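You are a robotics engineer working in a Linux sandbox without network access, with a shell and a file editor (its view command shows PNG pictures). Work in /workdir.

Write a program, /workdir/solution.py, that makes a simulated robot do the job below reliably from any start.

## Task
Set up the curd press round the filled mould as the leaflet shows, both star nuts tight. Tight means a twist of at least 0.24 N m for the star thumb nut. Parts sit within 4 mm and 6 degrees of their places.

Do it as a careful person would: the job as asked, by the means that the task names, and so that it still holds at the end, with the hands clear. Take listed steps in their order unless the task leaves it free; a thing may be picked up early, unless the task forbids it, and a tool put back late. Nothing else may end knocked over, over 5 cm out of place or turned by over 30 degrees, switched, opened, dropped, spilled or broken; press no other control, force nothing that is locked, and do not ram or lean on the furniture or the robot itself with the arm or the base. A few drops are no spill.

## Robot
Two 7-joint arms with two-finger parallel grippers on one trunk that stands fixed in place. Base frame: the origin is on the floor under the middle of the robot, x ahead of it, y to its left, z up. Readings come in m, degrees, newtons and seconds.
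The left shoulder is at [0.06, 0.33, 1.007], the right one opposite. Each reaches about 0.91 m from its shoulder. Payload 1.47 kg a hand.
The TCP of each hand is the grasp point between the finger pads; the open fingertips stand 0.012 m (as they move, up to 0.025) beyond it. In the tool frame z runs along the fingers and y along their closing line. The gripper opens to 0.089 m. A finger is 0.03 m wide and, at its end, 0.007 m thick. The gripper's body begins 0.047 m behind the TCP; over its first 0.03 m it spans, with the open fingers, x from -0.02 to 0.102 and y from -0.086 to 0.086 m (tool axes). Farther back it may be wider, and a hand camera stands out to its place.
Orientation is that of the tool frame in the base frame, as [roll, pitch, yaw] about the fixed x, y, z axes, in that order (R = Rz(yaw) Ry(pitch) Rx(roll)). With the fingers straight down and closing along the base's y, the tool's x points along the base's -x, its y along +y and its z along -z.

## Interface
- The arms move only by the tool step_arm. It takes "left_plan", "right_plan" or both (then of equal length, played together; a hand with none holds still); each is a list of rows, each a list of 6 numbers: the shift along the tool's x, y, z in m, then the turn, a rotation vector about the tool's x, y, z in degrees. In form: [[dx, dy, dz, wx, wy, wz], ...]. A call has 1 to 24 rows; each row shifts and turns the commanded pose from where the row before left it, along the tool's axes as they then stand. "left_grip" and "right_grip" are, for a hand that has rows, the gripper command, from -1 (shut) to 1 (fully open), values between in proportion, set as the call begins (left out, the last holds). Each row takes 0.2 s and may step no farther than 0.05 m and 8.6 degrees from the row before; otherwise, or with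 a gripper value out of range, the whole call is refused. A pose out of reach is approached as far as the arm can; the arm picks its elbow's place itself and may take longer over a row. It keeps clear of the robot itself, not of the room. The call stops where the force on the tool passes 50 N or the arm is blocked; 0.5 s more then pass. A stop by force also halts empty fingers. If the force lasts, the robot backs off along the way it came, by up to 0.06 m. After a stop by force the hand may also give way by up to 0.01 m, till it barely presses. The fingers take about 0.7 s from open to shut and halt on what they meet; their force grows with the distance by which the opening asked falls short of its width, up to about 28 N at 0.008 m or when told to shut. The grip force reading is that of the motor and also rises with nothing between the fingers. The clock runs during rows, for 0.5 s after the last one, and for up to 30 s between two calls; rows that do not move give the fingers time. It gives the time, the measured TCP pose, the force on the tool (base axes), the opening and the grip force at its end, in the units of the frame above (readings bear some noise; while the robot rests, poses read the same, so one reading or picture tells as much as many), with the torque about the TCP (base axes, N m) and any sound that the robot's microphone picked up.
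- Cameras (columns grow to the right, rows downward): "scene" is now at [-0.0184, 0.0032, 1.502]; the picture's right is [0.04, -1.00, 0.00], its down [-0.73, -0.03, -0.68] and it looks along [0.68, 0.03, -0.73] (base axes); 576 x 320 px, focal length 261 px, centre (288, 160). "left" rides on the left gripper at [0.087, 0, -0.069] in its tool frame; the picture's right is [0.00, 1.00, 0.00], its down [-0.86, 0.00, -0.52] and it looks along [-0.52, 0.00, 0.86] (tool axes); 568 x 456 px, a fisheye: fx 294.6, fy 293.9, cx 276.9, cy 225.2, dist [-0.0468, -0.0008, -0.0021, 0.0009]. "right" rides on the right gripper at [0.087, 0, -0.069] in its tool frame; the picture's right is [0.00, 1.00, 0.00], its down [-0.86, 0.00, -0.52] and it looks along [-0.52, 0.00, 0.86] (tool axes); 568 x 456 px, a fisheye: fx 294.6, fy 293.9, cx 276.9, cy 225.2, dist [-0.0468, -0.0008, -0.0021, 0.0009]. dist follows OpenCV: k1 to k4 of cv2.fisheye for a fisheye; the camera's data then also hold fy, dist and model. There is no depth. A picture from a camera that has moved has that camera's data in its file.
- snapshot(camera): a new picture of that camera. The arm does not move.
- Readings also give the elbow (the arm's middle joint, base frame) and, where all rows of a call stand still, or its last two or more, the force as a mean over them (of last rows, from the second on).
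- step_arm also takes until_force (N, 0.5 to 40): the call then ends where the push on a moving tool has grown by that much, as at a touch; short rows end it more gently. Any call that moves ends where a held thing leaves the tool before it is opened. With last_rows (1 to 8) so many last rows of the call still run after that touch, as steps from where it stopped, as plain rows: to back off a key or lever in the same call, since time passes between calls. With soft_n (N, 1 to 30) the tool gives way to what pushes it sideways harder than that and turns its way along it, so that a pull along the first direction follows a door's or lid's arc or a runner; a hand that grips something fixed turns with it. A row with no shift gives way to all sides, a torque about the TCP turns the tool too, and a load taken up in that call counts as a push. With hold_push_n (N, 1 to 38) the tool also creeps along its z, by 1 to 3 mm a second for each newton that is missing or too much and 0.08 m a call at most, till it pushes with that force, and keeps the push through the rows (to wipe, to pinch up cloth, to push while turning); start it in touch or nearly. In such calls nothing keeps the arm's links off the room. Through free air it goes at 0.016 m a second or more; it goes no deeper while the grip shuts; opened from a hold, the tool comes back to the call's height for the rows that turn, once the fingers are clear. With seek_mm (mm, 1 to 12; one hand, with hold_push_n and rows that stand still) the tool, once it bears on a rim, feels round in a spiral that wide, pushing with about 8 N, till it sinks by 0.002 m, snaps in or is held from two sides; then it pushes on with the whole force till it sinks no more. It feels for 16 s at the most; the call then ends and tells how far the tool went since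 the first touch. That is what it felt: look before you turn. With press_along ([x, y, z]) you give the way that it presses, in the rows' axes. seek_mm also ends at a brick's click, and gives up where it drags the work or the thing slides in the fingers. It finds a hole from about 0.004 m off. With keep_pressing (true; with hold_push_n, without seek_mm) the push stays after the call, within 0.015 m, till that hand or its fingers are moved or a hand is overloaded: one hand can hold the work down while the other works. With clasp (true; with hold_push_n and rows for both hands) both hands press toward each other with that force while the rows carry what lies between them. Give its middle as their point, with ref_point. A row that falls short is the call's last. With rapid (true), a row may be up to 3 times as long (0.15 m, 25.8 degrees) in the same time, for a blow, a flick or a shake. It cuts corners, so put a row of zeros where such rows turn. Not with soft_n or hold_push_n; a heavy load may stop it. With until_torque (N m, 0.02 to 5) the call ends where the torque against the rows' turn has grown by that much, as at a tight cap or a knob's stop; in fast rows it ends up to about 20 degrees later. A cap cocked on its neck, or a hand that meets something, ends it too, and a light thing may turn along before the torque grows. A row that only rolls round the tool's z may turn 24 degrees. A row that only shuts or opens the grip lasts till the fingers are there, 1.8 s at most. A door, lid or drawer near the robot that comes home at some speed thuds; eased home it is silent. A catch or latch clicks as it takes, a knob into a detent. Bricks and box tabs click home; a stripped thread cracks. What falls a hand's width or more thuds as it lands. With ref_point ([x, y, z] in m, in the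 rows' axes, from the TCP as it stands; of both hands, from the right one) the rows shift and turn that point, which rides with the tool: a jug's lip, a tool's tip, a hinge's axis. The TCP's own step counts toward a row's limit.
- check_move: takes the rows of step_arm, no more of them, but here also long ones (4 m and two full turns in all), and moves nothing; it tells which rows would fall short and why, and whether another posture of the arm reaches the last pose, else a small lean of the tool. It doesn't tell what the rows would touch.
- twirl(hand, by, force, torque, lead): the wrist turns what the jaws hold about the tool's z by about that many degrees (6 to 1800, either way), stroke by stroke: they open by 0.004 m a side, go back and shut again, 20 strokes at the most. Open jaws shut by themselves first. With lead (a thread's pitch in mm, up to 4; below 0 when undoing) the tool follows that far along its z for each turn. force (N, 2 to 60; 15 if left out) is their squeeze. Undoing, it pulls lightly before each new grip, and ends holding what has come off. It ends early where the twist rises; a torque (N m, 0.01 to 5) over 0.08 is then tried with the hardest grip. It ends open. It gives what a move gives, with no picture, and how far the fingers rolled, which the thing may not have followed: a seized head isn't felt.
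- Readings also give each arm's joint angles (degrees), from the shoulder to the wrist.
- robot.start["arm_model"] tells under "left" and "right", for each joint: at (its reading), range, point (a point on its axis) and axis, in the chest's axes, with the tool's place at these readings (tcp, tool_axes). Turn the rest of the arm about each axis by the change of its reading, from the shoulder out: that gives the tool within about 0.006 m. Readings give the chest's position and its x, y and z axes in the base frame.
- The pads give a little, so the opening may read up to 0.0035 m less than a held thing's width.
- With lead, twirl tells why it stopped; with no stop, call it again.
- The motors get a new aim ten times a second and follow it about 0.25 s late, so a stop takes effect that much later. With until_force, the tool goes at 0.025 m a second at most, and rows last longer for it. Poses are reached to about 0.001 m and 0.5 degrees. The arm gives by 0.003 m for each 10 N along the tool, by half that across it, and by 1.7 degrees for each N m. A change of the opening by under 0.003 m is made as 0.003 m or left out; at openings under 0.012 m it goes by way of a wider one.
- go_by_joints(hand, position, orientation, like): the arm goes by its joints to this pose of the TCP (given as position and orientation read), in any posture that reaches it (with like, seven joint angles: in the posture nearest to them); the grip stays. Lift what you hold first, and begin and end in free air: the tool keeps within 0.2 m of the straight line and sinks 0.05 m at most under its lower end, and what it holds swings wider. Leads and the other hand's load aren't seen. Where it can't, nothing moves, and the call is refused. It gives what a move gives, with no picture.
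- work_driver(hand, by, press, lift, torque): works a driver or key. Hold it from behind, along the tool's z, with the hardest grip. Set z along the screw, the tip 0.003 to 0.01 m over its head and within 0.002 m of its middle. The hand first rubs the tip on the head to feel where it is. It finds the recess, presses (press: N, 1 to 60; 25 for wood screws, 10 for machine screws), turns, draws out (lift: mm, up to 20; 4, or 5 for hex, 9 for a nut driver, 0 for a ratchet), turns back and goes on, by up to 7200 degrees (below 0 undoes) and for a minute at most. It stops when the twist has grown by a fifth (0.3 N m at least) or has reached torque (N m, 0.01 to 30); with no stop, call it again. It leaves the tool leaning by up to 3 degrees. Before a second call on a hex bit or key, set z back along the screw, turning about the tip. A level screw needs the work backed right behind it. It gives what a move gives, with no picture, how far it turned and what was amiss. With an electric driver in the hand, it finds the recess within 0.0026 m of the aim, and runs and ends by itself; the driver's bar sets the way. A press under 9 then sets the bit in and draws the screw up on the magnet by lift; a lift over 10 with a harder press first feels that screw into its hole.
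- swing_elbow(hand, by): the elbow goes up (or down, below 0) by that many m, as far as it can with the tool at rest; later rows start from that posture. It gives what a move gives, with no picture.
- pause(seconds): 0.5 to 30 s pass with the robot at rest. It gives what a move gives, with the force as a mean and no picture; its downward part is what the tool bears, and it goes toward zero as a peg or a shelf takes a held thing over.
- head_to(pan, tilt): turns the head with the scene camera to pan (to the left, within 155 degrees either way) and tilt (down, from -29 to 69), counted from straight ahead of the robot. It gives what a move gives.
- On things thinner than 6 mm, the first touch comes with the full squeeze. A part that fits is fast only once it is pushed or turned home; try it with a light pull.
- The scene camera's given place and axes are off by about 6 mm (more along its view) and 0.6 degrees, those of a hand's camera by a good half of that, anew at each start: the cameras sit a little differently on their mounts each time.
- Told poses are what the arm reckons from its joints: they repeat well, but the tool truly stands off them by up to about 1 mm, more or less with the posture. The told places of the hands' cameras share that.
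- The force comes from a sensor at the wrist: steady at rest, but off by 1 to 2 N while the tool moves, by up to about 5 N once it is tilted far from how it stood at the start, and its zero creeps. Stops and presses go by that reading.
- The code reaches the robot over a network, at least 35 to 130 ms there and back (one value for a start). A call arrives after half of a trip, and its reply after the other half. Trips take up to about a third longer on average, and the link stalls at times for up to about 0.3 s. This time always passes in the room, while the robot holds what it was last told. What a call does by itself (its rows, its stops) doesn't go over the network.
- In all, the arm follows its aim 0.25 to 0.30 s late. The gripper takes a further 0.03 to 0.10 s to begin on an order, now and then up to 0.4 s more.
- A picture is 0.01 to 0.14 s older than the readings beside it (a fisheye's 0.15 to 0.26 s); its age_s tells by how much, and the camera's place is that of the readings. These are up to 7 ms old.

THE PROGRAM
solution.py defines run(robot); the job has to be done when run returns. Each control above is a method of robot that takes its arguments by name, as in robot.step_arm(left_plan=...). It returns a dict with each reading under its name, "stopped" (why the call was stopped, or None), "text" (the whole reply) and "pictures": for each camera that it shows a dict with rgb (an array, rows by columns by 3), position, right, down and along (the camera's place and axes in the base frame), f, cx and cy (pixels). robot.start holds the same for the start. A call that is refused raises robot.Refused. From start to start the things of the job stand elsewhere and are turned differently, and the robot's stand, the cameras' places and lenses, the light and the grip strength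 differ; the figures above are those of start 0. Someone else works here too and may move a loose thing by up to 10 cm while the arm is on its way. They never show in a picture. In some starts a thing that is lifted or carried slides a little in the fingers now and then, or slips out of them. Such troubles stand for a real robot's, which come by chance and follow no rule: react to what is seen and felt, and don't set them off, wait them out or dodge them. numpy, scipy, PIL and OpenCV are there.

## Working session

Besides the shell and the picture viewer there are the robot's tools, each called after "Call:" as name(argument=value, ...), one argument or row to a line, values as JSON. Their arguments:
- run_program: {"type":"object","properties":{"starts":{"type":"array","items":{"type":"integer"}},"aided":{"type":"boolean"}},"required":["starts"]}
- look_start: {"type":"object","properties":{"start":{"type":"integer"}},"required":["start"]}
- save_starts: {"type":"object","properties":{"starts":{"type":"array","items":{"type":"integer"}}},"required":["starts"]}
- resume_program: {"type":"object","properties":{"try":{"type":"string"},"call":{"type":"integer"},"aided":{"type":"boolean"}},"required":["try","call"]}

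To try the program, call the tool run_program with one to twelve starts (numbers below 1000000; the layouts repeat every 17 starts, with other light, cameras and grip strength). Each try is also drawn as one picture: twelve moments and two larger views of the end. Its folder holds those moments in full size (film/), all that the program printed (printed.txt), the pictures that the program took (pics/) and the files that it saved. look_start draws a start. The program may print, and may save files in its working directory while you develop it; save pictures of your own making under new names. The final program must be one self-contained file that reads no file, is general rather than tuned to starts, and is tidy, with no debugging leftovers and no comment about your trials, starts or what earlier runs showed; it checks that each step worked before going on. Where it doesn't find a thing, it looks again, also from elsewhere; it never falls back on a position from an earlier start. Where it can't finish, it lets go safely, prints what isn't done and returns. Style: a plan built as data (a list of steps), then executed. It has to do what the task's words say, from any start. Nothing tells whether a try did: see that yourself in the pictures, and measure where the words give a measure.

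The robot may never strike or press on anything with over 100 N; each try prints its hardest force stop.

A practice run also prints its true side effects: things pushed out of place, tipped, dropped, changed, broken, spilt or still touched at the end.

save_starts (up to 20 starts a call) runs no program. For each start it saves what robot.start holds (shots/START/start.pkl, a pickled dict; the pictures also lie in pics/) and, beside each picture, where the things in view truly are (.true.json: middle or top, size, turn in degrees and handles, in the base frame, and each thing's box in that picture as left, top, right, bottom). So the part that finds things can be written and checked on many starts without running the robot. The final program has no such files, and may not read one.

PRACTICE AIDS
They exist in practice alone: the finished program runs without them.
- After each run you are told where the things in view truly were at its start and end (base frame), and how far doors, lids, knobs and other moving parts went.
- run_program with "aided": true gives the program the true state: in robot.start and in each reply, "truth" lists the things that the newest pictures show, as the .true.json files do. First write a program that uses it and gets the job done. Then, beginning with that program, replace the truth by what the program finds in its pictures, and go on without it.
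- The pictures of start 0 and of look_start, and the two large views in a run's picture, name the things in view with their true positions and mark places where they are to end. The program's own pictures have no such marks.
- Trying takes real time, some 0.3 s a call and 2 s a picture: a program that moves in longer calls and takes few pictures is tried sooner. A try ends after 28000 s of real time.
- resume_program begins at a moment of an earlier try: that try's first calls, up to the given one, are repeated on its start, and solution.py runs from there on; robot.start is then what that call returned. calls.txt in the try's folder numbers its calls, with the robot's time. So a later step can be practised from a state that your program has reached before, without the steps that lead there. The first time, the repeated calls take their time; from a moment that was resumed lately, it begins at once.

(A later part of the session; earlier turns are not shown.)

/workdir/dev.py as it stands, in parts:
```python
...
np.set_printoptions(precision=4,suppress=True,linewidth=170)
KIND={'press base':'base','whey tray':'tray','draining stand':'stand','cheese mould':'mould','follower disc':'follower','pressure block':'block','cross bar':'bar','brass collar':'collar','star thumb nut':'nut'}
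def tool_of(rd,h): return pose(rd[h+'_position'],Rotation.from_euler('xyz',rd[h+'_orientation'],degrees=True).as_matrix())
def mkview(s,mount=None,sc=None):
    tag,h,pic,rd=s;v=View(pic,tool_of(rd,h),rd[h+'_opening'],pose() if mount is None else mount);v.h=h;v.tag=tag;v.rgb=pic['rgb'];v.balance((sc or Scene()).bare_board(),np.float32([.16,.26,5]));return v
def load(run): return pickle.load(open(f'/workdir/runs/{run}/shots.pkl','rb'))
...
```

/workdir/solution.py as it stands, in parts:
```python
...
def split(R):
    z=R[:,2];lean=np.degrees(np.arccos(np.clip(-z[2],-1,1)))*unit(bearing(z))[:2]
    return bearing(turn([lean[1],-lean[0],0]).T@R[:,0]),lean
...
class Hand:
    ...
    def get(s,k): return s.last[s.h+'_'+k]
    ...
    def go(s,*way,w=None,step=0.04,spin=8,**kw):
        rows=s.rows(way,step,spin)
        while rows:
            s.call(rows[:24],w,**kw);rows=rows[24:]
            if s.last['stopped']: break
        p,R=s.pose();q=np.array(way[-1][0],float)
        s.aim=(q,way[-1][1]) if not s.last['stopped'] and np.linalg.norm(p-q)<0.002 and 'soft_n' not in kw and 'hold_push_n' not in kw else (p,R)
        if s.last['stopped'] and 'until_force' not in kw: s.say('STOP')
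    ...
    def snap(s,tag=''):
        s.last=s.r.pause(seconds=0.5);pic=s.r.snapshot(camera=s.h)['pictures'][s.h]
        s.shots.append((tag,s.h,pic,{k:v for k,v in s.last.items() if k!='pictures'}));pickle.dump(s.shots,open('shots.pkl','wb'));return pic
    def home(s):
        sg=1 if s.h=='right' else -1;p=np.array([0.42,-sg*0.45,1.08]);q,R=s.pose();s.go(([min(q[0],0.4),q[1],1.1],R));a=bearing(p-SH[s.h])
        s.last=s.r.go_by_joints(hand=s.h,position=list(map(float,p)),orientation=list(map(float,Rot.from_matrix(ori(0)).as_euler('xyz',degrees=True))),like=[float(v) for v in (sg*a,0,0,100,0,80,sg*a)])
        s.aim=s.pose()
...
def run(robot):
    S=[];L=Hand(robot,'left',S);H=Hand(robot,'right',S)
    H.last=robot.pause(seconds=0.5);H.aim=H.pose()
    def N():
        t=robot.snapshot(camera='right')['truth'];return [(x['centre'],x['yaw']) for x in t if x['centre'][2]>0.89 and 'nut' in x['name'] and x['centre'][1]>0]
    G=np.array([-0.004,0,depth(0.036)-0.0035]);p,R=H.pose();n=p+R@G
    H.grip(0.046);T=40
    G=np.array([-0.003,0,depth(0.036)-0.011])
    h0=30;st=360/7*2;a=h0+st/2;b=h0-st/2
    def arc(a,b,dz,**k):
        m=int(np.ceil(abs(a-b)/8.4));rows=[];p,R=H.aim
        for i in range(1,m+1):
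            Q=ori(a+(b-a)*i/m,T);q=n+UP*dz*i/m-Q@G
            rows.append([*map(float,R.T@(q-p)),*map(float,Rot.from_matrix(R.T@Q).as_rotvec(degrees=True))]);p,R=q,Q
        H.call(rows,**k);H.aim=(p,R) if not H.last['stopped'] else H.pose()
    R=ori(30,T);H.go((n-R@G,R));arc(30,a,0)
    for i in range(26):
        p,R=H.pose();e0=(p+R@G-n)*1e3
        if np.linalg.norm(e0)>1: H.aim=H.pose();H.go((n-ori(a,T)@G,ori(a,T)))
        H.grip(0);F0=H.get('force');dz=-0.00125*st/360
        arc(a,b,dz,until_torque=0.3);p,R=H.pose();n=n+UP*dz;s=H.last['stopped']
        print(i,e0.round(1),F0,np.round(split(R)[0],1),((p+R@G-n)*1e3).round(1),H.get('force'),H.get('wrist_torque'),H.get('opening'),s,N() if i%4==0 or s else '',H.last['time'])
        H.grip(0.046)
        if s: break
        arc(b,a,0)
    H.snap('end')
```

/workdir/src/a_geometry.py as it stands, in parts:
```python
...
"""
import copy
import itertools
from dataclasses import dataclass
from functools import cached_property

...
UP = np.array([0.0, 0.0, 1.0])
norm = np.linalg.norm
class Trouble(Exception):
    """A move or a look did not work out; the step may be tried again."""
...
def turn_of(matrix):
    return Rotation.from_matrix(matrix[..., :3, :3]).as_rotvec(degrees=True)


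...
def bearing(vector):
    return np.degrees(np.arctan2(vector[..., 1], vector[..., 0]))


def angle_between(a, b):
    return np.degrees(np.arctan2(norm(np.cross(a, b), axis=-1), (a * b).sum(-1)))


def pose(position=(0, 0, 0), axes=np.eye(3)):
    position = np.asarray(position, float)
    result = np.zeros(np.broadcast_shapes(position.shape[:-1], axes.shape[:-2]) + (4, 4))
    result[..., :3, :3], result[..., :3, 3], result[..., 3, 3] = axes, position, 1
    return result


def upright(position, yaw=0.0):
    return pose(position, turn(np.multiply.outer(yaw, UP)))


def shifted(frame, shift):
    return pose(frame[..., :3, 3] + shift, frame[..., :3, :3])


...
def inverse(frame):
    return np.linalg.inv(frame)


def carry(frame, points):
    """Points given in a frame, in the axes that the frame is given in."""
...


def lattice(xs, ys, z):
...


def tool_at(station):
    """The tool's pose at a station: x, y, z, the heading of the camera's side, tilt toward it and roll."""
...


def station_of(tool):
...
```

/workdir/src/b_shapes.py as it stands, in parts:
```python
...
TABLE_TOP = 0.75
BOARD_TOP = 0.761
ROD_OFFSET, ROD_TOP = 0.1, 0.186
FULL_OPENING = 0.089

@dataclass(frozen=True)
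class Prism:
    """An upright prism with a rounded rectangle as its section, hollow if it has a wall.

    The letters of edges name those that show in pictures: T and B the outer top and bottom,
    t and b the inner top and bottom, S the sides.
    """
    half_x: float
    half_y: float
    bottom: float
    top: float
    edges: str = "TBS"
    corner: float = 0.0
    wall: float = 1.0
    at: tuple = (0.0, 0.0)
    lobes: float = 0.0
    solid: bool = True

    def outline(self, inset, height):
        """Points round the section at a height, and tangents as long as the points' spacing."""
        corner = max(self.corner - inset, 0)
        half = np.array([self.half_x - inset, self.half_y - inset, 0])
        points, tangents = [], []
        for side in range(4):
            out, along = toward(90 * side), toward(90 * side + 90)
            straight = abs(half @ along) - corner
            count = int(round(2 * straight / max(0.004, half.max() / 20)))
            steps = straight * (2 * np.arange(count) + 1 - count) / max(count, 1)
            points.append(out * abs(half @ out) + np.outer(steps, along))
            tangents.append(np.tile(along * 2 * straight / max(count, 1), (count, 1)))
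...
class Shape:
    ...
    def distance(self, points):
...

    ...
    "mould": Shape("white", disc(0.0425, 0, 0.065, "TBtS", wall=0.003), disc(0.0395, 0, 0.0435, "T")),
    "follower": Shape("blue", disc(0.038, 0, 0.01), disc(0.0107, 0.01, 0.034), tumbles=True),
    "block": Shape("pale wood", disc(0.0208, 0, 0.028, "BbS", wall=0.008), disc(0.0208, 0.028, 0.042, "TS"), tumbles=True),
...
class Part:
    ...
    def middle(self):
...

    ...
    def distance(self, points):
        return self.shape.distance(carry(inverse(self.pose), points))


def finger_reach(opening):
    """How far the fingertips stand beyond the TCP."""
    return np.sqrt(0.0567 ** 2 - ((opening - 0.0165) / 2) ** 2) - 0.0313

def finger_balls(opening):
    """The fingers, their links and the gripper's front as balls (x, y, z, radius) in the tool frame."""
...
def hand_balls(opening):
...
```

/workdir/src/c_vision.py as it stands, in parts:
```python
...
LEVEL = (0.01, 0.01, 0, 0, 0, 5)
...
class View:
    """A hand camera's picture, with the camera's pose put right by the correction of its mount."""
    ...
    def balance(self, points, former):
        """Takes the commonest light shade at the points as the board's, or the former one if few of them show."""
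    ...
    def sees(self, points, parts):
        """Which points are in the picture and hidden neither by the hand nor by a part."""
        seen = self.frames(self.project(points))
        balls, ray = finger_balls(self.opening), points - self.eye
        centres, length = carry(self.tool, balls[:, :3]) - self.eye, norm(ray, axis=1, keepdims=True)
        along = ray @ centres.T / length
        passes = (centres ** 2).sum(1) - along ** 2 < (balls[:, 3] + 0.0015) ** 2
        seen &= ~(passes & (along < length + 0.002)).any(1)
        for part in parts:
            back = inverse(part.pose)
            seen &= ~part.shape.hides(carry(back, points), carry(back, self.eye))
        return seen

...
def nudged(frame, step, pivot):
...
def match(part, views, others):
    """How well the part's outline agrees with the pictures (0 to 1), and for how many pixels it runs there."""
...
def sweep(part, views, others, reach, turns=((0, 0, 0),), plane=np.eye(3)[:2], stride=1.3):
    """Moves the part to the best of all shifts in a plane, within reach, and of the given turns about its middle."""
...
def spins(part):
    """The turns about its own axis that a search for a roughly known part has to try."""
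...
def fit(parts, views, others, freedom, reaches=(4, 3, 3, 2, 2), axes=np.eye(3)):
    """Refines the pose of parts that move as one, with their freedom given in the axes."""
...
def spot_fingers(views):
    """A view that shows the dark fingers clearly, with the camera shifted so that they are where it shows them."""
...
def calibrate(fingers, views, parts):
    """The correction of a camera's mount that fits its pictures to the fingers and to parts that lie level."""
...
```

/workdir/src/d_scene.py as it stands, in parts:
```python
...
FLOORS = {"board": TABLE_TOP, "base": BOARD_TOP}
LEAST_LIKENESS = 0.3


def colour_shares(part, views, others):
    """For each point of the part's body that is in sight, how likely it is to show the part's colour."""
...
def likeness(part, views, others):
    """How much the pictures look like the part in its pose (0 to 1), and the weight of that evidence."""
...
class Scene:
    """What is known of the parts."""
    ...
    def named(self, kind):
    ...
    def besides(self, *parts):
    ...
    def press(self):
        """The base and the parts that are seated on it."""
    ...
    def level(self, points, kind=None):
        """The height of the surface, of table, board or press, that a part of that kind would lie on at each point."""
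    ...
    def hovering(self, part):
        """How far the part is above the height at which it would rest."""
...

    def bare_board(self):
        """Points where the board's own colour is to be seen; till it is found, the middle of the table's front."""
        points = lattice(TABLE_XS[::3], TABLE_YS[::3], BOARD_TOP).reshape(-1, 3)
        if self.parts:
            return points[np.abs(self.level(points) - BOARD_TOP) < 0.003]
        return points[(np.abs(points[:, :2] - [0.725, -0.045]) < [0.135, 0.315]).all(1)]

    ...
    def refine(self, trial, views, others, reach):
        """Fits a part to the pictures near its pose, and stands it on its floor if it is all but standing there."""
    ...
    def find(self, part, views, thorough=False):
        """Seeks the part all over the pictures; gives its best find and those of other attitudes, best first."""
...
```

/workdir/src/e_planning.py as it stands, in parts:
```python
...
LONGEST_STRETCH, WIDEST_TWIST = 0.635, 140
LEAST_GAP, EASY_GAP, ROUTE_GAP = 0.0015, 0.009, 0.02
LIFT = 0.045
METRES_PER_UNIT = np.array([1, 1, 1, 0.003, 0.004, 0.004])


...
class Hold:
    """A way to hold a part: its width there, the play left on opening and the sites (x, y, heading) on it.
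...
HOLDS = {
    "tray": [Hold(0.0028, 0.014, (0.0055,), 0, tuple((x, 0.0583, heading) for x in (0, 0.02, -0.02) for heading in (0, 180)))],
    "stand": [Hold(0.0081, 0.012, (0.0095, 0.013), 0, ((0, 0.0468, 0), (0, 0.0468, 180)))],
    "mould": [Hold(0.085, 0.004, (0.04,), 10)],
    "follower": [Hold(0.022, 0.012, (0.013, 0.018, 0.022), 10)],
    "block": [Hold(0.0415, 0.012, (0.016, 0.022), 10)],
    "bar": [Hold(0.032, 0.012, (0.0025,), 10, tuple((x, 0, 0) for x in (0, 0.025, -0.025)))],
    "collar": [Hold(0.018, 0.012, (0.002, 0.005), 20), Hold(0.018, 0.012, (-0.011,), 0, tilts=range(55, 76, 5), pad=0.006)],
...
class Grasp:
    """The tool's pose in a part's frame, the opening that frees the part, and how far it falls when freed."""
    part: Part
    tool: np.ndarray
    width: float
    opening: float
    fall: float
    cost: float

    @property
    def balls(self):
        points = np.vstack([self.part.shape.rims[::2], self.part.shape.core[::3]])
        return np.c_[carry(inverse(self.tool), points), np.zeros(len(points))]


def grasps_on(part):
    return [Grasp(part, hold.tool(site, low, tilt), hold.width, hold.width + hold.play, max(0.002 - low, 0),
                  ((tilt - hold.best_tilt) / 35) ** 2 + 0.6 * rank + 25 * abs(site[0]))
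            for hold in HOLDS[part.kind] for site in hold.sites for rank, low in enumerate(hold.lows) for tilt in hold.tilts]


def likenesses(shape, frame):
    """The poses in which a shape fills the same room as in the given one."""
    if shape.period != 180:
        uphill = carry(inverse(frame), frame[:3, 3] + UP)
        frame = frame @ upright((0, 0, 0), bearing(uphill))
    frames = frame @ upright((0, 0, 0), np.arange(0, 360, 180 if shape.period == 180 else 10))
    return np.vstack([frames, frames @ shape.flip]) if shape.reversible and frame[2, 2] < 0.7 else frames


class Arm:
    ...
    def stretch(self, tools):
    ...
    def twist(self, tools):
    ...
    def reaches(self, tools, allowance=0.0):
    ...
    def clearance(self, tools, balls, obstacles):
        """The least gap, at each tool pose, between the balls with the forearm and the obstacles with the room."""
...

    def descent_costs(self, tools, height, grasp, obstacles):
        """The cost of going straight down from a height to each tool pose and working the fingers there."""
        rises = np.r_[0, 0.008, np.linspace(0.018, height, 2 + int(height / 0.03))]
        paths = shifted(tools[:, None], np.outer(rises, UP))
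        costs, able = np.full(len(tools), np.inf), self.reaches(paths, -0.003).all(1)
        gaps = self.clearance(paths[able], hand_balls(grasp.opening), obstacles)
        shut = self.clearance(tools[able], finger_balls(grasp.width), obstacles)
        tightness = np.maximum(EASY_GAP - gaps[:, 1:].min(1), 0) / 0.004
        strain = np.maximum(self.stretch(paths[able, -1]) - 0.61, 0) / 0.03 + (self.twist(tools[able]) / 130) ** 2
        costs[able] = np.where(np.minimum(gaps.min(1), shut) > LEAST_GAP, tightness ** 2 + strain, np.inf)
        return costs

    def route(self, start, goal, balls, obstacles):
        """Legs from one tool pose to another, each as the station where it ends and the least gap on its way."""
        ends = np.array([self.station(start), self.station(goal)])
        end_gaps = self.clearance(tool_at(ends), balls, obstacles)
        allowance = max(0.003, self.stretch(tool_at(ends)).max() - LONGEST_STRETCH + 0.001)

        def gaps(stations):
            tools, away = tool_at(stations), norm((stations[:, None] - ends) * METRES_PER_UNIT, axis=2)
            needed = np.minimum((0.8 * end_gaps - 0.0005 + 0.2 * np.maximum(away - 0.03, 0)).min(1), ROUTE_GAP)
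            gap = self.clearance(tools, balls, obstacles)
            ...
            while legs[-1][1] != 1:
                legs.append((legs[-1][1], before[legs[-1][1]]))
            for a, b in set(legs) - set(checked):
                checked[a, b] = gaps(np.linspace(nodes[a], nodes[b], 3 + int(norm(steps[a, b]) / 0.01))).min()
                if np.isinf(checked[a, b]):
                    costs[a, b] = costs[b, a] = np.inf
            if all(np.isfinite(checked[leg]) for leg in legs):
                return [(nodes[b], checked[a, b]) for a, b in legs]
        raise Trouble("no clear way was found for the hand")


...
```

```bash
cd /workdir && python3 - <<'E'
p='src/e_planning.py';s=open(p).read()
s=s.replace('''tuple((x, 0, 0) for x in (0, 0.025, -0.025)))],''','''tuple((x, 0, 0) for x in (0, 0.025, -0.025)), range(-30, 61, 5))],''')
s=s.replace('''    """The poses in which a shape fills the same room as in the given one."""
    if shape.period != 180:
        uphill = carry(inverse(frame), frame[:3, 3] + UP)
        frame = frame @ upright((0, 0, 0), bearing(uphill))
    frames = frame @ upright((0, 0, 0), np.arange(0, 360, 180 if shape.period == 180 else 10))
    return np.vstack([frames, frames @ shape.flip]) if shape.reversible and frame[2, 2] < 0.7 else frames
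''','''    """The poses in which a shape fills the same room as in the given one."""
    yaws = np.array([0, 180]) if shape.period == 180 else bearing(frame[2, :3]) + np.arange(0, 360, 10)
    frames = frame @ upright((0, 0, 0), yaws)
    return np.vstack([frames, frames @ shape.flip]) if shape.reversible else frames
''')
s=s.replace("def likenesses(","def equivalents(")
a=s.index("    def descent_costs");b=s.index("    def route")
s=s[:a]+'''    def descent_costs(self, tools, height, grasp, obstacles, margin=0.003):
        """The cost of going straight down from a height to each tool pose and working the fingers there."""
        rises = np.r_[0, 0.008, np.linspace(0.018, height, 2 + int(height / 0.03))]
        paths = shifted(tools[:, None], np.outer(rises, UP))
        costs, able = np.full(len(tools), np.inf), self.reaches(paths, -margin).all(1)
        gaps = self.clearance(paths[able], hand_balls(grasp.opening), obstacles)
        shut = self.clearance(tools[able], finger_balls(grasp.width), obstacles)
        tightness = np.maximum(EASY_GAP - gaps[:, 1:].min(1), 0) / 0.004
        strain = np.maximum(self.stretch(paths[able, -1]) - 0.61, 0) / 0.03 + (self.twist(tools[able]) / 130) ** 2
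        costs[able] = np.where(np.minimum(gaps.min(1), shut) > margin / 2, tightness ** 2 + strain, np.inf)
        return costs

    def taking_costs(self, tools, grasp, obstacles):
        """The cost of taking a part at each tool pose; the hand must not meet the part on its way down."""
        costs, balls = self.descent_costs(tools, LIFT, grasp, obstacles), hand_balls(grasp.opening)
        able = np.isfinite(costs)
        centres = carry(shifted(tools[able, None], np.outer([0, 0.008, 0.016, 0.025], UP)), balls[:, :3])
        gaps = (grasp.part.distance(centres) - balls[:, 3]).min((1, 2))
        costs[able] += np.where(gaps > 0.001, (station_of(tools[able])[:, 5] / 20) ** 2, np.inf)
        return costs

    def viewpoints(self, part):
        """Tool poses from which to see a part closely, each the best addition to those before it."""
        azimuth, shape = bearing(part.middle - self.shoulder), part.shape
        distances = 0.145 + 0.8 * shape.bound + np.array([0, 0.04, 0.09])
        grid = np.array(list(itertools.product(distances, np.arange(-100, 101, 20), np.arange(-5, 71, 15))))
        tools = tool_at(np.c_[np.zeros((len(grid), 3)), azimuth + grid[:, 1], grid[:, 2], np.zeros(len(grid))])
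        rays = carry(tools, CAMERA_ALONG)
        eyes = part.middle - rays * grid[:, :1]
        tools = shifted(tools, eyes - carry(tools, CAMERA_PLACE))
        able = self.reaches(tools, -0.005) & (self.clearance(tools, hand_balls(FULL_OPENING), self.scene.parts) > ROUTE_GAP)
        points = carry(part.pose, shape.points[::4])
        worth = np.full(len(grid), -np.inf)
        for i in np.flatnonzero(able):
            hidden = np.any([other.hides(points, eyes[i]) for other in self.scene.besides(part)], 0).mean()
            worth[i] = -2 * hidden - 7 * grid[i, 0] - abs(grid[i, 1]) / 250 - (angle_between(rays[i], -UP) / 60) ** 2
        novelty = np.zeros(len(grid))
        while np.isfinite(worth.max()):
            best = (worth + novelty).argmax()
            yield tools[best]
            apart = angle_between(rays, rays[best])
            novelty = np.minimum(novelty if novelty.any() else 1.5, apart / 35)
            worth[apart < 10] = -np.inf

'''+s[b:]
a=s.index("@dataclass\nclass Transfer")
s=s[:a]+'''@dataclass
class Transfer:
    """An arm, its grasp, and the tool's poses where it takes the part and where it lets go."""
    arm: Arm
    grasp: Grasp
    take: np.ndarray
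    leave: np.ndarray


def plan_transfer(arms, part, goal, hover, obstacles):
    """The easiest way to bring a part to a goal, coming down on it from a height; None if there is none."""
    options, starts, goals = [], equivalents(part.shape, part.pose), equivalents(part.shape, goal)
    for arm, (cost, grasp) in itertools.product(arms, grasps_on(part)):
        takes, leaves = starts @ grasp.tool, shifted(goals @ grasp.tool, UP * grasp.fall)
        taking = arm.taking_costs(takes, grasp, obstacles)
        if np.isfinite(taking).any():
            leaving = arm.descent_costs(leaves, hover - grasp.fall, grasp, obstacles)
            costs = cost + taking[:, None] + leaving + np.abs(arm.twist(takes)[:, None] - arm.twist(leaves)) / 400
            i, j = np.unravel_index(costs.argmin(), costs.shape)
            if np.isfinite(costs[i, j]):
                options.append((costs[i, j], Transfer(arm, replace(grasp, tool=inverse(part.pose) @ takes[i]), takes[i], leaves[j])))
    for _, transfer in sorted(options, key=lambda option: option[0])[:4]:
        ends = shifted(transfer.take, UP * LIFT), shifted(transfer.leave, UP * (hover - transfer.grasp.fall))
        if transfer.arm.route(*ends, transfer.grasp.balls, obstacles):
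            return transfer
    return None


'''
s=s.replace('''        raise Trouble("no clear way was found for the hand")
''','''        return []
''')
s=s.replace('''"""Legs from one tool pose to another, each as the station where it ends and the least gap on its way."""''','''"""Legs from one tool pose to another, each as the station where it ends and its least gap; none if there is no way."""''')
s=s.replace("LEAST_GAP, EASY_GAP, ROUTE_GAP = 0.0015, 0.009, 0.02","EASY_GAP, ROUTE_GAP = 0.009, 0.02")
s=s.replace('''    fall: float
    cost: float

    @property
    def balls(self):
        points = np.vstack([self.part.shape.rims[::2], self.part.shape.core[::3]])
        return np.c_[carry(inverse(self.tool), points), np.zeros(len(points))]


def grasps_on(part):
    return [Grasp(part, hold.tool(site, low, tilt), hold.width, hold.width + hold.play, max(0.002 - low, 0),
                  ((tilt - hold.best_tilt) / 35) ** 2 + 0.6 * rank + 25 * abs(site[0]))
            for hold in HOLDS[part.kind] for site in hold.sites for rank, low in enumerate(hold.lows) for tilt in hold.tilts]
''','''    fall: float

    @property
    def balls(self):
        """The hand with the part in it, as balls in the tool frame."""
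        points = carry(inverse(self.tool), np.vstack([self.part.shape.rims[::2], self.part.shape.core[::3]]))
        return np.vstack([hand_balls(self.width), np.c_[points, np.zeros(len(points))]])


def grasps_on(part):
    """All grasps on a part, each with a cost for how much less sure it is than the best."""
    for hold in HOLDS[part.kind]:
        for site, low, tilt in itertools.product(hold.sites, hold.lows, hold.tilts):
            cost = ((tilt - hold.best_tilt) / 35) ** 2 + 0.6 * hold.lows.index(low) + 25 * abs(site[0])
            yield cost, Grasp(part, hold.tool(site, low, tilt), hold.width, hold.width + hold.play, max(0.002 - low, 0))
''')
s=s.replace("LIFT = 0.045\n","LIFT = 0.045\nCAMERA_PLACE, CAMERA_ALONG = (0.087, 0, -0.069), (-0.515, 0, 0.857)\n")
open(p,'w').write(s)
p='src/a_geometry.py';s=open(p).read()
s=s.replace("from dataclasses import dataclass\n","from dataclasses import dataclass, replace\n")
open(p,'w').write(s)
p='src/b_shapes.py';s=open(p).read()
s=s.replace('''        return self.shape.distance(carry(inverse(self.pose), points))
''','''        return self.shape.distance(carry(inverse(self.pose), points))

    def hides(self, points, eye):
        back = inverse(self.pose)
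        return self.shape.hides(carry(back, points), carry(back, eye))
''')
open(p,'w').write(s)
p='src/c_vision.py';s=open(p).read()
s=s.replace('''            back = inverse(part.pose)
            seen &= ~part.shape.hides(carry(back, points), carry(back, self.eye))
''','''            seen &= ~part.hides(points, self.eye)
''')
open(p,'w').write(s)
E
cat > src/f_hands.py <<'E'
# ---------------------------------------------------------------- moving the hands

ROWS_PER_CALL = 24
FASTEST_PACE, CARRYING_PACE, FEELING_PACE = 0.04, 0.025, 0.0025
USUAL_BOARD_SHADE = np.float32([0.16, 0.26, 5])


class Hand(Arm):
    """An arm with its gripper and camera. aim is the pose commanded, tool the pose measured; a pace is in m a row."""

    def __init__(self, robot, side, scene):
        super().__init__(side, scene)
        self.robot, self.grasp, self.fingers = robot, None, None
        self.mount, self.board_shade = pose(), USUAL_BOARD_SHADE
        self.rest = tool_at([0.38, 0.52 * self.outward, 1.09, 0, 0, 0])
        self.read(robot.start)
        self.aim = self.tool

    @property
    def obstacles(self):
        return self.scene.besides(self.grasp and self.grasp.part)

    def read(self, reply):
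        axes = Rotation.from_euler("xyz", reply[f"{self.side}_orientation"], degrees=True).as_matrix()
        self.tool, self.opening = pose(reply[f"{self.side}_position"], axes), reply[f"{self.side}_opening"]
        if self.grasp:
            self.grasp.part.pose = self.tool @ inverse(self.grasp.tool)

    def check_hold(self):
        if self.grasp and self.opening < 0.4 * self.grasp.width:
            part, self.grasp = self.grasp.part, None
            part.pose = self.scene.resting(part)
            raise Trouble(f"the {part.kind} slipped out of the fingers")

    def play(self, tools, opening=None, **options):
        """Leads the tool through the poses, one a row; gives the reason if it was stopped on the way."""
        if opening is not None:
            options[f"{self.side}_grip"] = float(np.clip(2 * opening / FULL_OPENING - 1, -1, 1))
        for first in range(0, len(tools), ROWS_PER_CALL):
            poses = np.concatenate([[self.aim], tools[first:first + ROWS_PER_CALL]])
            steps = inverse(poses[:-1]) @ poses[1:]
            options[f"{self.side}_plan"] = np.c_[steps[:, :3, 3], turn_of(steps)].round(6).tolist()
            reply = self.robot.step_arm(**options)
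            self.read(reply)
            self.aim = self.tool if reply["stopped"] else poses[-1]
            if reply["stopped"] and "left the tool" in reply["stopped"]:
                self.read(self.robot.pause(seconds=1))
            self.check_hold()
            if reply["stopped"]:
                return reply["stopped"]
        return None

    def slide(self, station, pace, **options):
        """Goes straight to a station; gives the reason if it was stopped on the way."""
        start = self.station(self.aim)
        rows = max(norm(station[:3] - start[:3]) / pace, np.abs(station[3:] - start[3:]).sum() / min(8, 300 * pace))
        stop = self.play(tool_at(np.linspace(start, station, int(rows) + 2)[1:]), **options)
        if norm(self.tool[:3, 3] - self.aim[:3, 3]) > 0.004:
            self.aim = self.tool
            return stop or "the arm fell short"
        return stop

    def rise(self, height, pace=0.006, **options):
        return self.slide(self.station(shifted(self.aim, UP * height)), pace, **options)

    def sink(self, depth, force):
        """Goes down gently till the push has grown by the force; tells whether it has."""
        return bool(self.rise(-depth, FEELING_PACE, until_force=force))

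    def seek(self):
        """Feels round for the seat on whose rim the held part bears, and presses it in."""
        self.play([self.aim] * 3, hold_push_n=4, seek_mm=5, press_along=(-UP @ self.aim[:3, :3]).round(4).tolist())
        self.aim = self.tool

    def travel(self, goal):
        """Goes to a tool pose by a way that keeps clear of everything."""
        legs = self.route(self.aim, goal, self.grasp.balls if self.grasp else hand_balls(self.opening), self.obstacles)
        if not legs:
            raise Trouble(f"the {self.side} hand found no clear way")
        for station, gap in legs:
            stop = self.slide(station, np.clip(1.2 * gap, 0.008, CARRYING_PACE if self.grasp else FASTEST_PACE))
            if stop:
                raise Trouble(f"the {self.side} hand was stopped: {stop}")

    def settle(self, goal):
        """Brings the measured pose to a goal close by."""
        for share in (1, 0.7, 0.7, 0.7):
            shift, spin = (goal - self.tool)[:3, 3], turn_of(goal @ inverse(self.tool))
            if norm(shift[:2]) < 0.0004 and abs(shift[2]) < 0.0015 and norm(spin) < 0.4:
                break
            self.slide(self.station(nudged(self.aim, share * np.r_[shift, spin], self.aim[:3, 3])), 0.008)

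    def set_fingers(self, opening):
        self.play([self.aim], opening)

    def look(self):
        self.read(self.robot.pause(seconds=0.5))
        self.check_hold()
        view = View(self.robot.snapshot(camera=self.side)["pictures"][self.side], self.tool, self.opening, self.mount)
        points = self.scene.bare_board()
        self.board_shade = view.balance(points[view.sees(points, self.scene.parts[1:])], self.board_shade)
        return view

    def unfold(self):
        """Takes the arm from any posture, high over the table, into its resting one with the elbow up."""
        station = station_of(self.tool)
        self.play(tool_at(np.linspace(station, [min(station[0], 0.4), station[1], 1.1, *station[3:]], 12)[1:]))
        swing = -self.outward * bearing(self.rest[:3, 3] - self.shoulder)
        self.read(self.robot.go_by_joints(hand=self.side, position=self.rest[:3, 3].tolist(), orientation=[180, 0, 0],
                                          like=[swing, 0, 0, 100, 0, 80, swing]))
        self.aim = self.tool

    def park(self):
        if norm(self.tool[:3, 3] - self.rest[:3, 3]) > 0.01:
            self.travel(self.rest)


E
python3 - <<'E'
p='/workdir/src/d_scene.py';s=open(p).read()
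s=s.replace('''    def bare_board(self):''','''    def resting(self, part):
        """The pose of the part stood upright on what is under it."""
        standing = Part(part.kind, upright(part.middle, bearing(part.pose[:3, 0])))
        return shifted(standing.pose, -UP * self.hovering(standing))

    def bare_board(self):''')
s=s.rstrip('\n')+'''

    def track_press(self, views, freedom=LEVEL):
        """Fits the press, as one, to the pictures; tells whether they show it where it was."""
        base, firm = self.press[0], [part for part in self.press if part.kind not in ROCKING]
        before = base.pose
        fit(firm, views, self.parts, freedom, (6, 4, 3, 2, 2))
        for part in self.press[len(firm):]:
            part.pose = base.pose @ inverse(before) @ part.pose
        agreements, lengths = np.transpose([match(part, views, self.parts) for part in firm])
        return agreements @ lengths / lengths.sum() > LEAST_LIKENESS

    def absent(self, part, views):
        """Whether the pictures show the part's place without the part."""
        shares = colour_shares(part, views, self.parts)
        return len(shares) > 0.7 * len(part.shape.core) and shares.mean() < 0.2


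'''
s=s.replace("LEAST_LIKENESS = 0.3\n","ROCKING = (\"bar\", \"collar\", \"nut\")\nLEAST_LIKENESS = 0.3\n")
open(p,'w').write(s)
E
cat > src/g_job.py <<'E'
# ---------------------------------------------------------------- the job

LANDMARKS = ("board", "base", "bar", "mould", "tray", "follower")
SMALL_PARTS = ("stand", "block", "nut", "nut", "collar", "collar")
SURVEY_STATIONS = ((0.58, 0.46, 1.05, 20), (0.6, 0.29, 1.03, 20), (0.58, 0.12, 1.06, 20), (0.66, 0.13, 1.02, 15))
ATTEMPTS = 7
IN_HAND = (0.003, 0.001, 0.003, 2, 8, 2)
PITCH, TIGHT = 0.00125, 0.35
STROKE_ROW, ROWS_PER_LOBE = 360 / 42, 6
TURNING = Hold(0.036, 0.011, (-0.003,), 0, tilts=range(0, 51, 10))


@dataclass(frozen=True)
class Seat:
    """A part's place: how far along the rods' line and how high over the base's underside, how deep the
    part enters it, and by how much its height may be off when it is home."""
    kind: str
    offset: float
    height: float
    entry: float
    slack: float = 0.004

    @property
    def hover(self):
        return max(self.entry + 0.012, 0.03)


class Job:
    def __init__(self, robot):
        self.scene = Scene()
        self.hands = [Hand(robot, side, self.scene) for side in ("left", "right")]
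        self.hand = self.hands[0]
        self.errors = Trouble, robot.Refused
        self.surveys = 0

    def use(self, hand):
        """Makes a hand the working one, with the other out of its way."""
        if hand is not self.hand:
            self.hand.park()
        self.hand = hand
        return hand

    def recover(self):
        """Leaves the working hand empty, open and clear."""
        hand = self.hand
        if hand.grasp:
            try:
                self.put_aside()
            except self.errors:
                if hand.grasp:
                    hand.sink(hand.aim[2, 3] - TABLE_TOP, 3)
                    self.release(LIFT)
        elif hand.clearance(hand.aim[None], hand_balls(FULL_OPENING), self.scene.parts)[0] < 0.005:
            hand.set_fingers(hand.opening + 0.008)
            hand.rise(0.03)

    def persist(self, action, *arguments):
        """Repeats an action, starting afresh after each trouble, till it tells that its aim is met."""
        reason = "it never came right"
        for _ in range(ATTEMPTS):
            try:
                if action(self, *arguments):
                    return
            except self.errors as trouble:
                reason = str(trouble)
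                print(f"Trying again: {reason}.")
                self.recover()
        raise Trouble(reason)

    # ---- looking

    def overview(self):
        """Pictures of the whole board from above by each hand, from other places each time."""
        swerve, views = (0, 25, -25)[self.surveys % 3], {}
        self.surveys += 1
        for hand in sorted(self.hands, key=lambda hand: hand is not self.hand):
            self.use(hand).set_fingers(FULL_OPENING)
            views[hand] = []
            for x, y, z, tilt in SURVEY_STATIONS:
                hand.travel(tool_at([x + abs(swerve) / 2000, y * hand.outward - 0.03, z, swerve, tilt, 0]))
                views[hand].append(hand.look())
        return views

    def discover(self, kinds, views):
        for kind in kinds:
            part = Part(kind, None)
            finds = self.scene.find(part, views)
            if not finds:
                raise Trouble(f"the {kind} was not found")
            part.pose = finds[0].pose
            self.scene.parts.append(part)

    def get_ready(self):
        for hand in self.hands:
            hand.unfold()
        return True

    def survey(self):
        """Calibrates the hands' cameras and finds all parts."""
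        views = self.overview()
        self.scene.parts.clear()
        fingers = {hand: spot_fingers(views[hand]) for hand in self.hands}
        for kinds in (LANDMARKS, SMALL_PARTS):
            for hand in self.hands:
                hand.mount = calibrate(fingers[hand], views[hand], self.scene.parts)
            self.discover(kinds, sum(views.values(), []))
        return True

    def resurvey(self):
        """Finds the press and the loose parts again after something has moved."""
        scene, views = self.scene, sum(self.overview().values(), [])
        if not scene.track_press(views):
            base, finds = scene.press[0], scene.find(scene.press[0], views)
            if finds:
                move = min(equivalents(base.shape, finds[0].pose) @ inverse(base.pose), key=lambda move: norm(turn_of(move)))
                for part in scene.press:
                    part.pose = move @ part.pose
        for part in sorted(scene.loose, key=lambda part: not scene.absent(part, views)):
            finds = scene.find(part, views)
            if finds and (norm(finds[0].pose[:3, 3] - part.pose[:3, 3]) > 0.012 or scene.absent(part, views)):
                part.pose = finds[0].pose

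    def close_views(self, part):
        """Yields ever more close pictures of a part, all those taken so far each time."""
        views = []
        for hand in sorted(self.hands, key=lambda hand: norm(hand.shoulder - part.middle) - 0.12 * (hand is self.hand)):
            for tool in hand.viewpoints(part):
                self.use(hand)
                if hand.route(hand.aim, tool, hand_balls(FULL_OPENING), hand.obstacles):
                    if hand.opening < FULL_OPENING - 0.003 and hand.clearance(hand.aim[None], hand_balls(FULL_OPENING), hand.obstacles) < 0.005:
                        hand.travel(tool)
                    hand.set_fingers(FULL_OPENING)
                    hand.travel(tool)
                    views.append(hand.look())
                    yield views
        raise Trouble(f"the {part.kind} can't be seen closely")

    def examine(self, part):
        """Finds out exactly how a part and its neighbours lie."""
        scene = self.scene
        for _ in range(4):
            expected = part.middle
            for views in itertools.islice(self.close_views(part), 2, 5):
                finds = scene.find(part, views, thorough=True)
                rivals = [find for find in finds if angle_between(find.pose[:3, 2], finds[0].pose[:3, 2]) > 25]
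                if not rivals or part.shape.reversible or rivals[0].evidence < 0.9 * finds[0].evidence:
                    break
            if finds:
                part.pose = finds[0].pose
            near = [other for other in scene.loose if other is not part and norm(other.middle - expected) < 0.2]
            if not finds or any(scene.absent(other, views) for other in near):
                self.resurvey()
            elif norm(part.middle - expected) < 0.03:
                for other in near:
                    if norm(other.middle - part.middle) < other.shape.bound + part.shape.bound + 0.04:
                        scene.refine(other, views, scene.parts, 0.003)
                return views
        raise Trouble(f"the {part.kind} was not found again")

    def follow_held(self, view):
        """Fits the held part's pose in the fingers to a picture."""
        hand, part = self.hand, self.hand.grasp.part
        axes, ray = hand.tool[:3, :3], (part.middle - view.eye) / norm(part.middle - view.eye)
        plane = np.array([axes[:, 1] / 3, np.cross(axes[:, 1], ray)])
        sweep(part, [view], self.scene.parts, 0.006, np.outer([0, -4, 4, -9, 9], axes[:, 1]), plane, stride=1)
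        if 0 < part.shape.period < 180:
            sweep(part, [view], self.scene.parts, 0.001, spins(part))
        fit([part], [view], self.scene.parts, IN_HAND, axes=axes)
        hand.grasp.tool = inverse(part.pose) @ hand.tool

    # ---- taking and putting

    def take(self, transfer):
        hand, grasp, part = self.use(transfer.arm), transfer.grasp, transfer.grasp.part
        hand.set_fingers(grasp.opening)
        hand.travel(shifted(transfer.take, UP * LIFT))
        view = hand.look()
        sweep(part, [view], self.scene.parts, 0.004)
        fit([part], [view], self.scene.parts, (0.002, 0.002, 0, 0, 0, 1.5))
        if likeness(part, [view], self.scene.parts)[0] < LEAST_LIKENESS:
            raise Trouble(f"the {part.kind} is no longer where it was")
        hand.settle(shifted(part.pose @ grasp.tool, UP * LIFT))
        hand.sink(LIFT, 4)
        if hand.tool[2, 3] - (part.pose @ grasp.tool)[2, 3] > 0.003:
            raise Trouble(f"the fingers met something on their way to the {part.kind}")
        hand.set_fingers(0)
        if abs(hand.opening - grasp.width) > min(0.005, 0.6 * grasp.width):
            hand.set_fingers(grasp.opening)
            raise Trouble(f"the fingers did not get a good hold of the {part.kind}")
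        hand.grasp = grasp
        hand.rise(LIFT)
        self.follow_held(hand.look())

    def approach(self, goal, hover, like):
        """The tool's pose over a goal for the held part, turned as near to a given pose as can be."""
        hand, grasp = self.hand, self.hand.grasp
        leaves = shifted(equivalents(grasp.part.shape, goal) @ grasp.tool, UP * grasp.fall)
        costs = hand.descent_costs(leaves, hover - grasp.fall, grasp, hand.obstacles, margin=-0.002)
        costs += norm(turn_of(leaves @ inverse(like)), axis=1) / 10
        if np.isinf(costs.min()):
            raise Trouble(f"the {grasp.part.kind} can't be put in its place as it is held")
        return shifted(leaves[costs.argmin()], UP * (hover - grasp.fall))

    def release(self, height):
        hand, grasp = self.hand, self.hand.grasp
        hand.grasp = None
        grasp.part.pose = shifted(grasp.part.pose, -UP * grasp.fall)
        hand.set_fingers(grasp.opening)
        hand.rise(height - grasp.fall)

    def place_of(self, seat):
        """The pose of a part in its seat: on the middle of what carries it, leaning to the press's own middle."""
        place, carrier = self.scene.press[0].pose @ pose((seat.offset, 0, seat.height)), self.scene.press[-1]
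        if seat.kind not in ROCKING:
            astray = (carrier.pose - place)[:3, 3] * [1, 1, 0]
            place = shifted(place, astray * max(0, 1 - 0.0007 / (norm(astray) + 1e-9)))
        return place

    def line_up(self, seat):
        """Holds the part exactly over its seat, going by pictures that show both."""
        hand = self.hand
        for _ in range(3):
            view = hand.look()
            self.follow_held(view)
            if not self.scene.track_press([view], (0.004, 0.004, 0.0005, 0, 0, 2)):
                raise Trouble("the press is no longer where it was")
            place = self.place_of(seat)
            miss = norm((hand.grasp.part.middle - place[:3, 3])[:2])
            hand.settle(self.approach(place, seat.hover, hand.tool))
            if miss < 0.002:
                break

    def insert(self, seat, like):
        hand, grasp = self.hand, self.hand.grasp
        hand.travel(self.approach(self.place_of(seat), seat.hover, like))

        def excess():
            return grasp.part.middle[2] - grasp.part.shape.height / 2 - grasp.fall - self.place_of(seat)[2, 3]

        for _ in range(3):
            self.line_up(seat)
            for push in range(2):
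                if excess() > seat.slack:
                    hand.sink(excess() + 0.003 * (not grasp.fall), 3)
            if excess() > seat.slack:
                hand.seek()
            if excess() < seat.slack:
                return self.release(seat.hover)
            hand.rise(seat.hover - grasp.fall - excess())
        raise Trouble(f"the {seat.kind} would not go home")

    def free_spots(self, part):
        """Upright poses on the board with room around them, the handiest first."""
        board, others = self.scene.parts[0], self.scene.besides(part, self.scene.parts[0])
        places = carry(board.pose, lattice(np.arange(-0.14, 0.141, 0.02), np.arange(-0.36, 0.361, 0.03), 0.011).reshape(-1, 3))
        spots = upright(places, 0 * places[:, 0])
        points = carry(spots, part.shape.rims[::2])
        room = np.min([other.distance(points).min(1) for other in others], 0)
        flat = (np.abs(self.scene.level(points) - BOARD_TOP) < 0.003).all(1)
        worth = np.where(flat & (room > 0.008), np.minimum(room, 0.04) - 0.1 * norm(places - part.middle, axis=1) - 0.1 * places[:, 0], -np.inf)
        while np.isfinite(worth.max()):
            yield spots[worth.argmax()]
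            worth[norm(places - places[worth.argmax()], axis=1) < 0.05] = -np.inf

    def set_down(self, spot, like):
        hand = self.hand
        hand.travel(self.approach(spot, LIFT, like))
        hand.sink(LIFT - hand.grasp.fall + 0.003, 3)
        self.release(LIFT)

    def put_aside(self):
        hand, grasp = self.hand, self.hand.grasp
        for spot in self.free_spots(grasp.part):
            leaves = shifted(equivalents(grasp.part.shape, spot) @ grasp.tool, UP * grasp.fall)
            if np.isfinite(hand.descent_costs(leaves, LIFT - grasp.fall, grasp, hand.obstacles)).any():
                return self.set_down(spot, hand.tool)
        raise Trouble(f"there is no room to put the {grasp.part.kind} down")

    def make_way(self, part, seat):
        """Moves the part itself, or a neighbour that bars the fingers, to a spot from where the job can go on."""
        scene, place = self.scene, self.place_of(seat)
        neighbours = sorted(scene.loose, key=lambda other: norm(other.middle - part.middle))[1:3]
        blockers = [other for other in neighbours if plan_transfer(self.hands, part, place, seat.hover, scene.besides(part, other))]
        for mover in [part, *blockers]:
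            for spot in itertools.islice(self.free_spots(mover), 8):
                moved = Part(mover.kind, spot)
                then = [moved, *scene.besides(mover)]
                taken = moved if mover is part else part
                if plan_transfer(self.hands, taken, place, seat.hover, [other for other in then if other is not taken]):
                    if mover is not part:
                        self.examine(mover)
                    transfer = plan_transfer(self.hands, mover, spot, LIFT, scene.besides(mover))
                    if transfer:
                        self.take(transfer)
                        return self.set_down(spot, transfer.leave)
        raise Trouble(f"the {part.kind} can't be taken as it lies")

    def sits(self, part, seat):
        """Whether the part, as last seen, is home in its seat."""
        place = self.scene.press[0].pose @ pose((seat.offset, 0, seat.height))
        place = min(equivalents(part.shape, place), key=lambda frame: norm(turn_of(frame @ inverse(part.pose))))
        misses = carry(part.pose, part.shape.rims) - carry(place, part.shape.rims)
        turn_miss = norm(turn_of(place @ inverse(part.pose))) if part.shape.period == 180 else 0
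        return norm(misses.mean(0)[:2]) < 0.0036 and np.abs(misses[:, 2]).max() < seat.slack + 0.001 and turn_miss < 5

    def mount(self, seat):
        """Brings a part to its seat; tells whether it is seen to be home."""
        scene, place = self.scene, self.place_of(seat)
        part = min((part for part in scene.loose if part.kind == seat.kind),
                   key=lambda part: (norm(part.middle - place[:3, 3]) > 0.03, part.tilt))
        views = self.examine(part)
        if norm(part.middle - place[:3, 3]) < 0.05:
            scene.track_press(views)
        if not self.sits(part, seat):
            transfer = plan_transfer(self.hands, part, place, seat.hover, scene.besides(part))
            if not transfer:
                return self.make_way(part, seat)
            self.take(transfer)
            self.insert(seat, transfer.leave)
            self.review(part)
        part.seated = self.sits(part, seat)
        if part.seated:
            scene.parts.append(scene.parts.pop(scene.parts.index(part)))
        return part.seated

    def review(self, part):
        """Looks at a part on the press from two sides, and brings it and the press up to date."""
        scene = self.scene
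        views = next(itertools.islice(self.close_views(part), 1, None))
        if not scene.track_press(views):
            self.resurvey()
            raise Trouble("the press is no longer where it was")
        for other in scene.press:
            if other.kind == "bar":
                fit([other], views, scene.parts, (0.001, 0.001, 0.001, 3, 3, 0.5), (8, 6, 4, 3, 2))
        scene.refine(part, views, scene.parts, 0.005)
        if likeness(part, views, scene.parts)[0] < LEAST_LIKENESS:
            raise Trouble(f"the {part.kind} is not where it was put")

    # ---- turning the nuts

    def plan_stroke(self, nut):
        """The hand and the tool poses, about the nut's middle, of the longest clockwise stroke that is clear."""
        options, others = [], self.scene.besides(nut)
        centre = upright(nut.middle - UP * nut.shape.height / 2)
        for hand, tilt in itertools.product(self.hands, TURNING.tilts):
            headings = bearing(nut.middle - hand.shoulder) - STROKE_ROW * np.arange(-16, 17)
            tools = centre @ upright((0, 0, 0), headings) @ TURNING.tool((0, 0, 0), TURNING.lows[0], tilt)
            able = hand.reaches(tools, -0.003) & hand.reaches(shifted(tools, UP * 0.03), -0.001)
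            able &= hand.clearance(shifted(tools, -UP * 0.006), hand_balls(TURNING.width + TURNING.play), others) > 0.001
            for lobes in range(1, 5):
                rows = lobes * ROWS_PER_LOBE
                for first in range(len(tools) - rows):
                    if able[first:first + rows + 1].all():
                        cost = 3 / lobes + (tilt / 45) ** 2 + abs(first + rows / 2 - 16) / 20 + 0.2 * (hand is not self.hand)
                        options.append((cost, hand, tools[first:first + rows + 1]))
        if not options:
            raise Trouble("a nut can't be reached to turn it")
        return min(options, key=lambda option: option[0])[1:]

    def wind(self, nut, most):
        """Turns a nut down by at most so many degrees; gives how far it turned and whether it came tight."""
        self.review(nut)
        hand, stroke = self.plan_stroke(nut)
        self.use(hand).set_fingers(TURNING.width + TURNING.play)
        hand.travel(shifted(stroke[0], UP * 0.03))
        before, view = nut.middle, hand.look()
        sweep(nut, [view], self.scene.parts, 0.003, spins(nut))
        fit([nut], [view], self.scene.parts, (0.002, 0.002, 0, 0, 0, 5))
        stroke = shifted(stroke, nut.middle - before)
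        hand.settle(shifted(stroke[0], UP * 0.03))
        hand.sink(0.03, 4)
        if hand.tool[2, 3] - stroke[0, 2, 3] > 0.005:
            raise Trouble("the fingers met something on their way to a nut")
        lead = np.outer(np.arange(len(stroke)), -UP * PITCH * STROKE_ROW / 360)
        turned, tight = 0, False
        while turned < most and not tight:
            hand.settle(stroke[0])
            hand.set_fingers(0)
            if abs(hand.opening - TURNING.width) > 0.004:
                raise Trouble("the fingers did not get a good hold of a nut")
            stop = hand.play(shifted(stroke, lead)[1:], until_torque=TIGHT)
            tight = bool(stop) and "torque" in stop
            rows = norm(turn_of(stroke @ inverse(hand.tool)), axis=1).argmin()
            turned, stroke = turned + rows * STROKE_ROW, shifted(stroke, lead[rows])
            nut.pose = shifted(nut.pose, lead[rows])
            hand.set_fingers(TURNING.width + TURNING.play)
            if stop and not tight:
                raise Trouble(f"turning a nut was stopped: {stop}")
            if turned < most and not tight:
                hand.play(stroke[-2::-1])
        hand.rise(0.03)
        return turned, tight

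    def run_down(self):
        """Turns the first nut most of the way down, so that the bar stays level when the second comes tight."""
        self.wind(self.scene.named("nut")[0], 5 * 360)
        return True

    def tighten(self):
        """Turns the nuts in turn; tells whether both were tight without the other having moved since."""
        still = 0
        for nut in self.scene.named("nut")[::-1] * 4:
            turned, tight = self.wind(nut, 8 * 360)
            still = (still + 1 if turned < 45 else 1) * tight
            if still == 2:
                return True
        return False

    def finish(self):
        for hand in self.hands:
            hand.park()
        return True


PLAN = [
    ("bring the arms into posture", Job.get_ready),
    ("find the parts", Job.survey),
    ("put the tray between the base's pins", Job.mount, Seat("tray", 0, 0.028, 0.008)),
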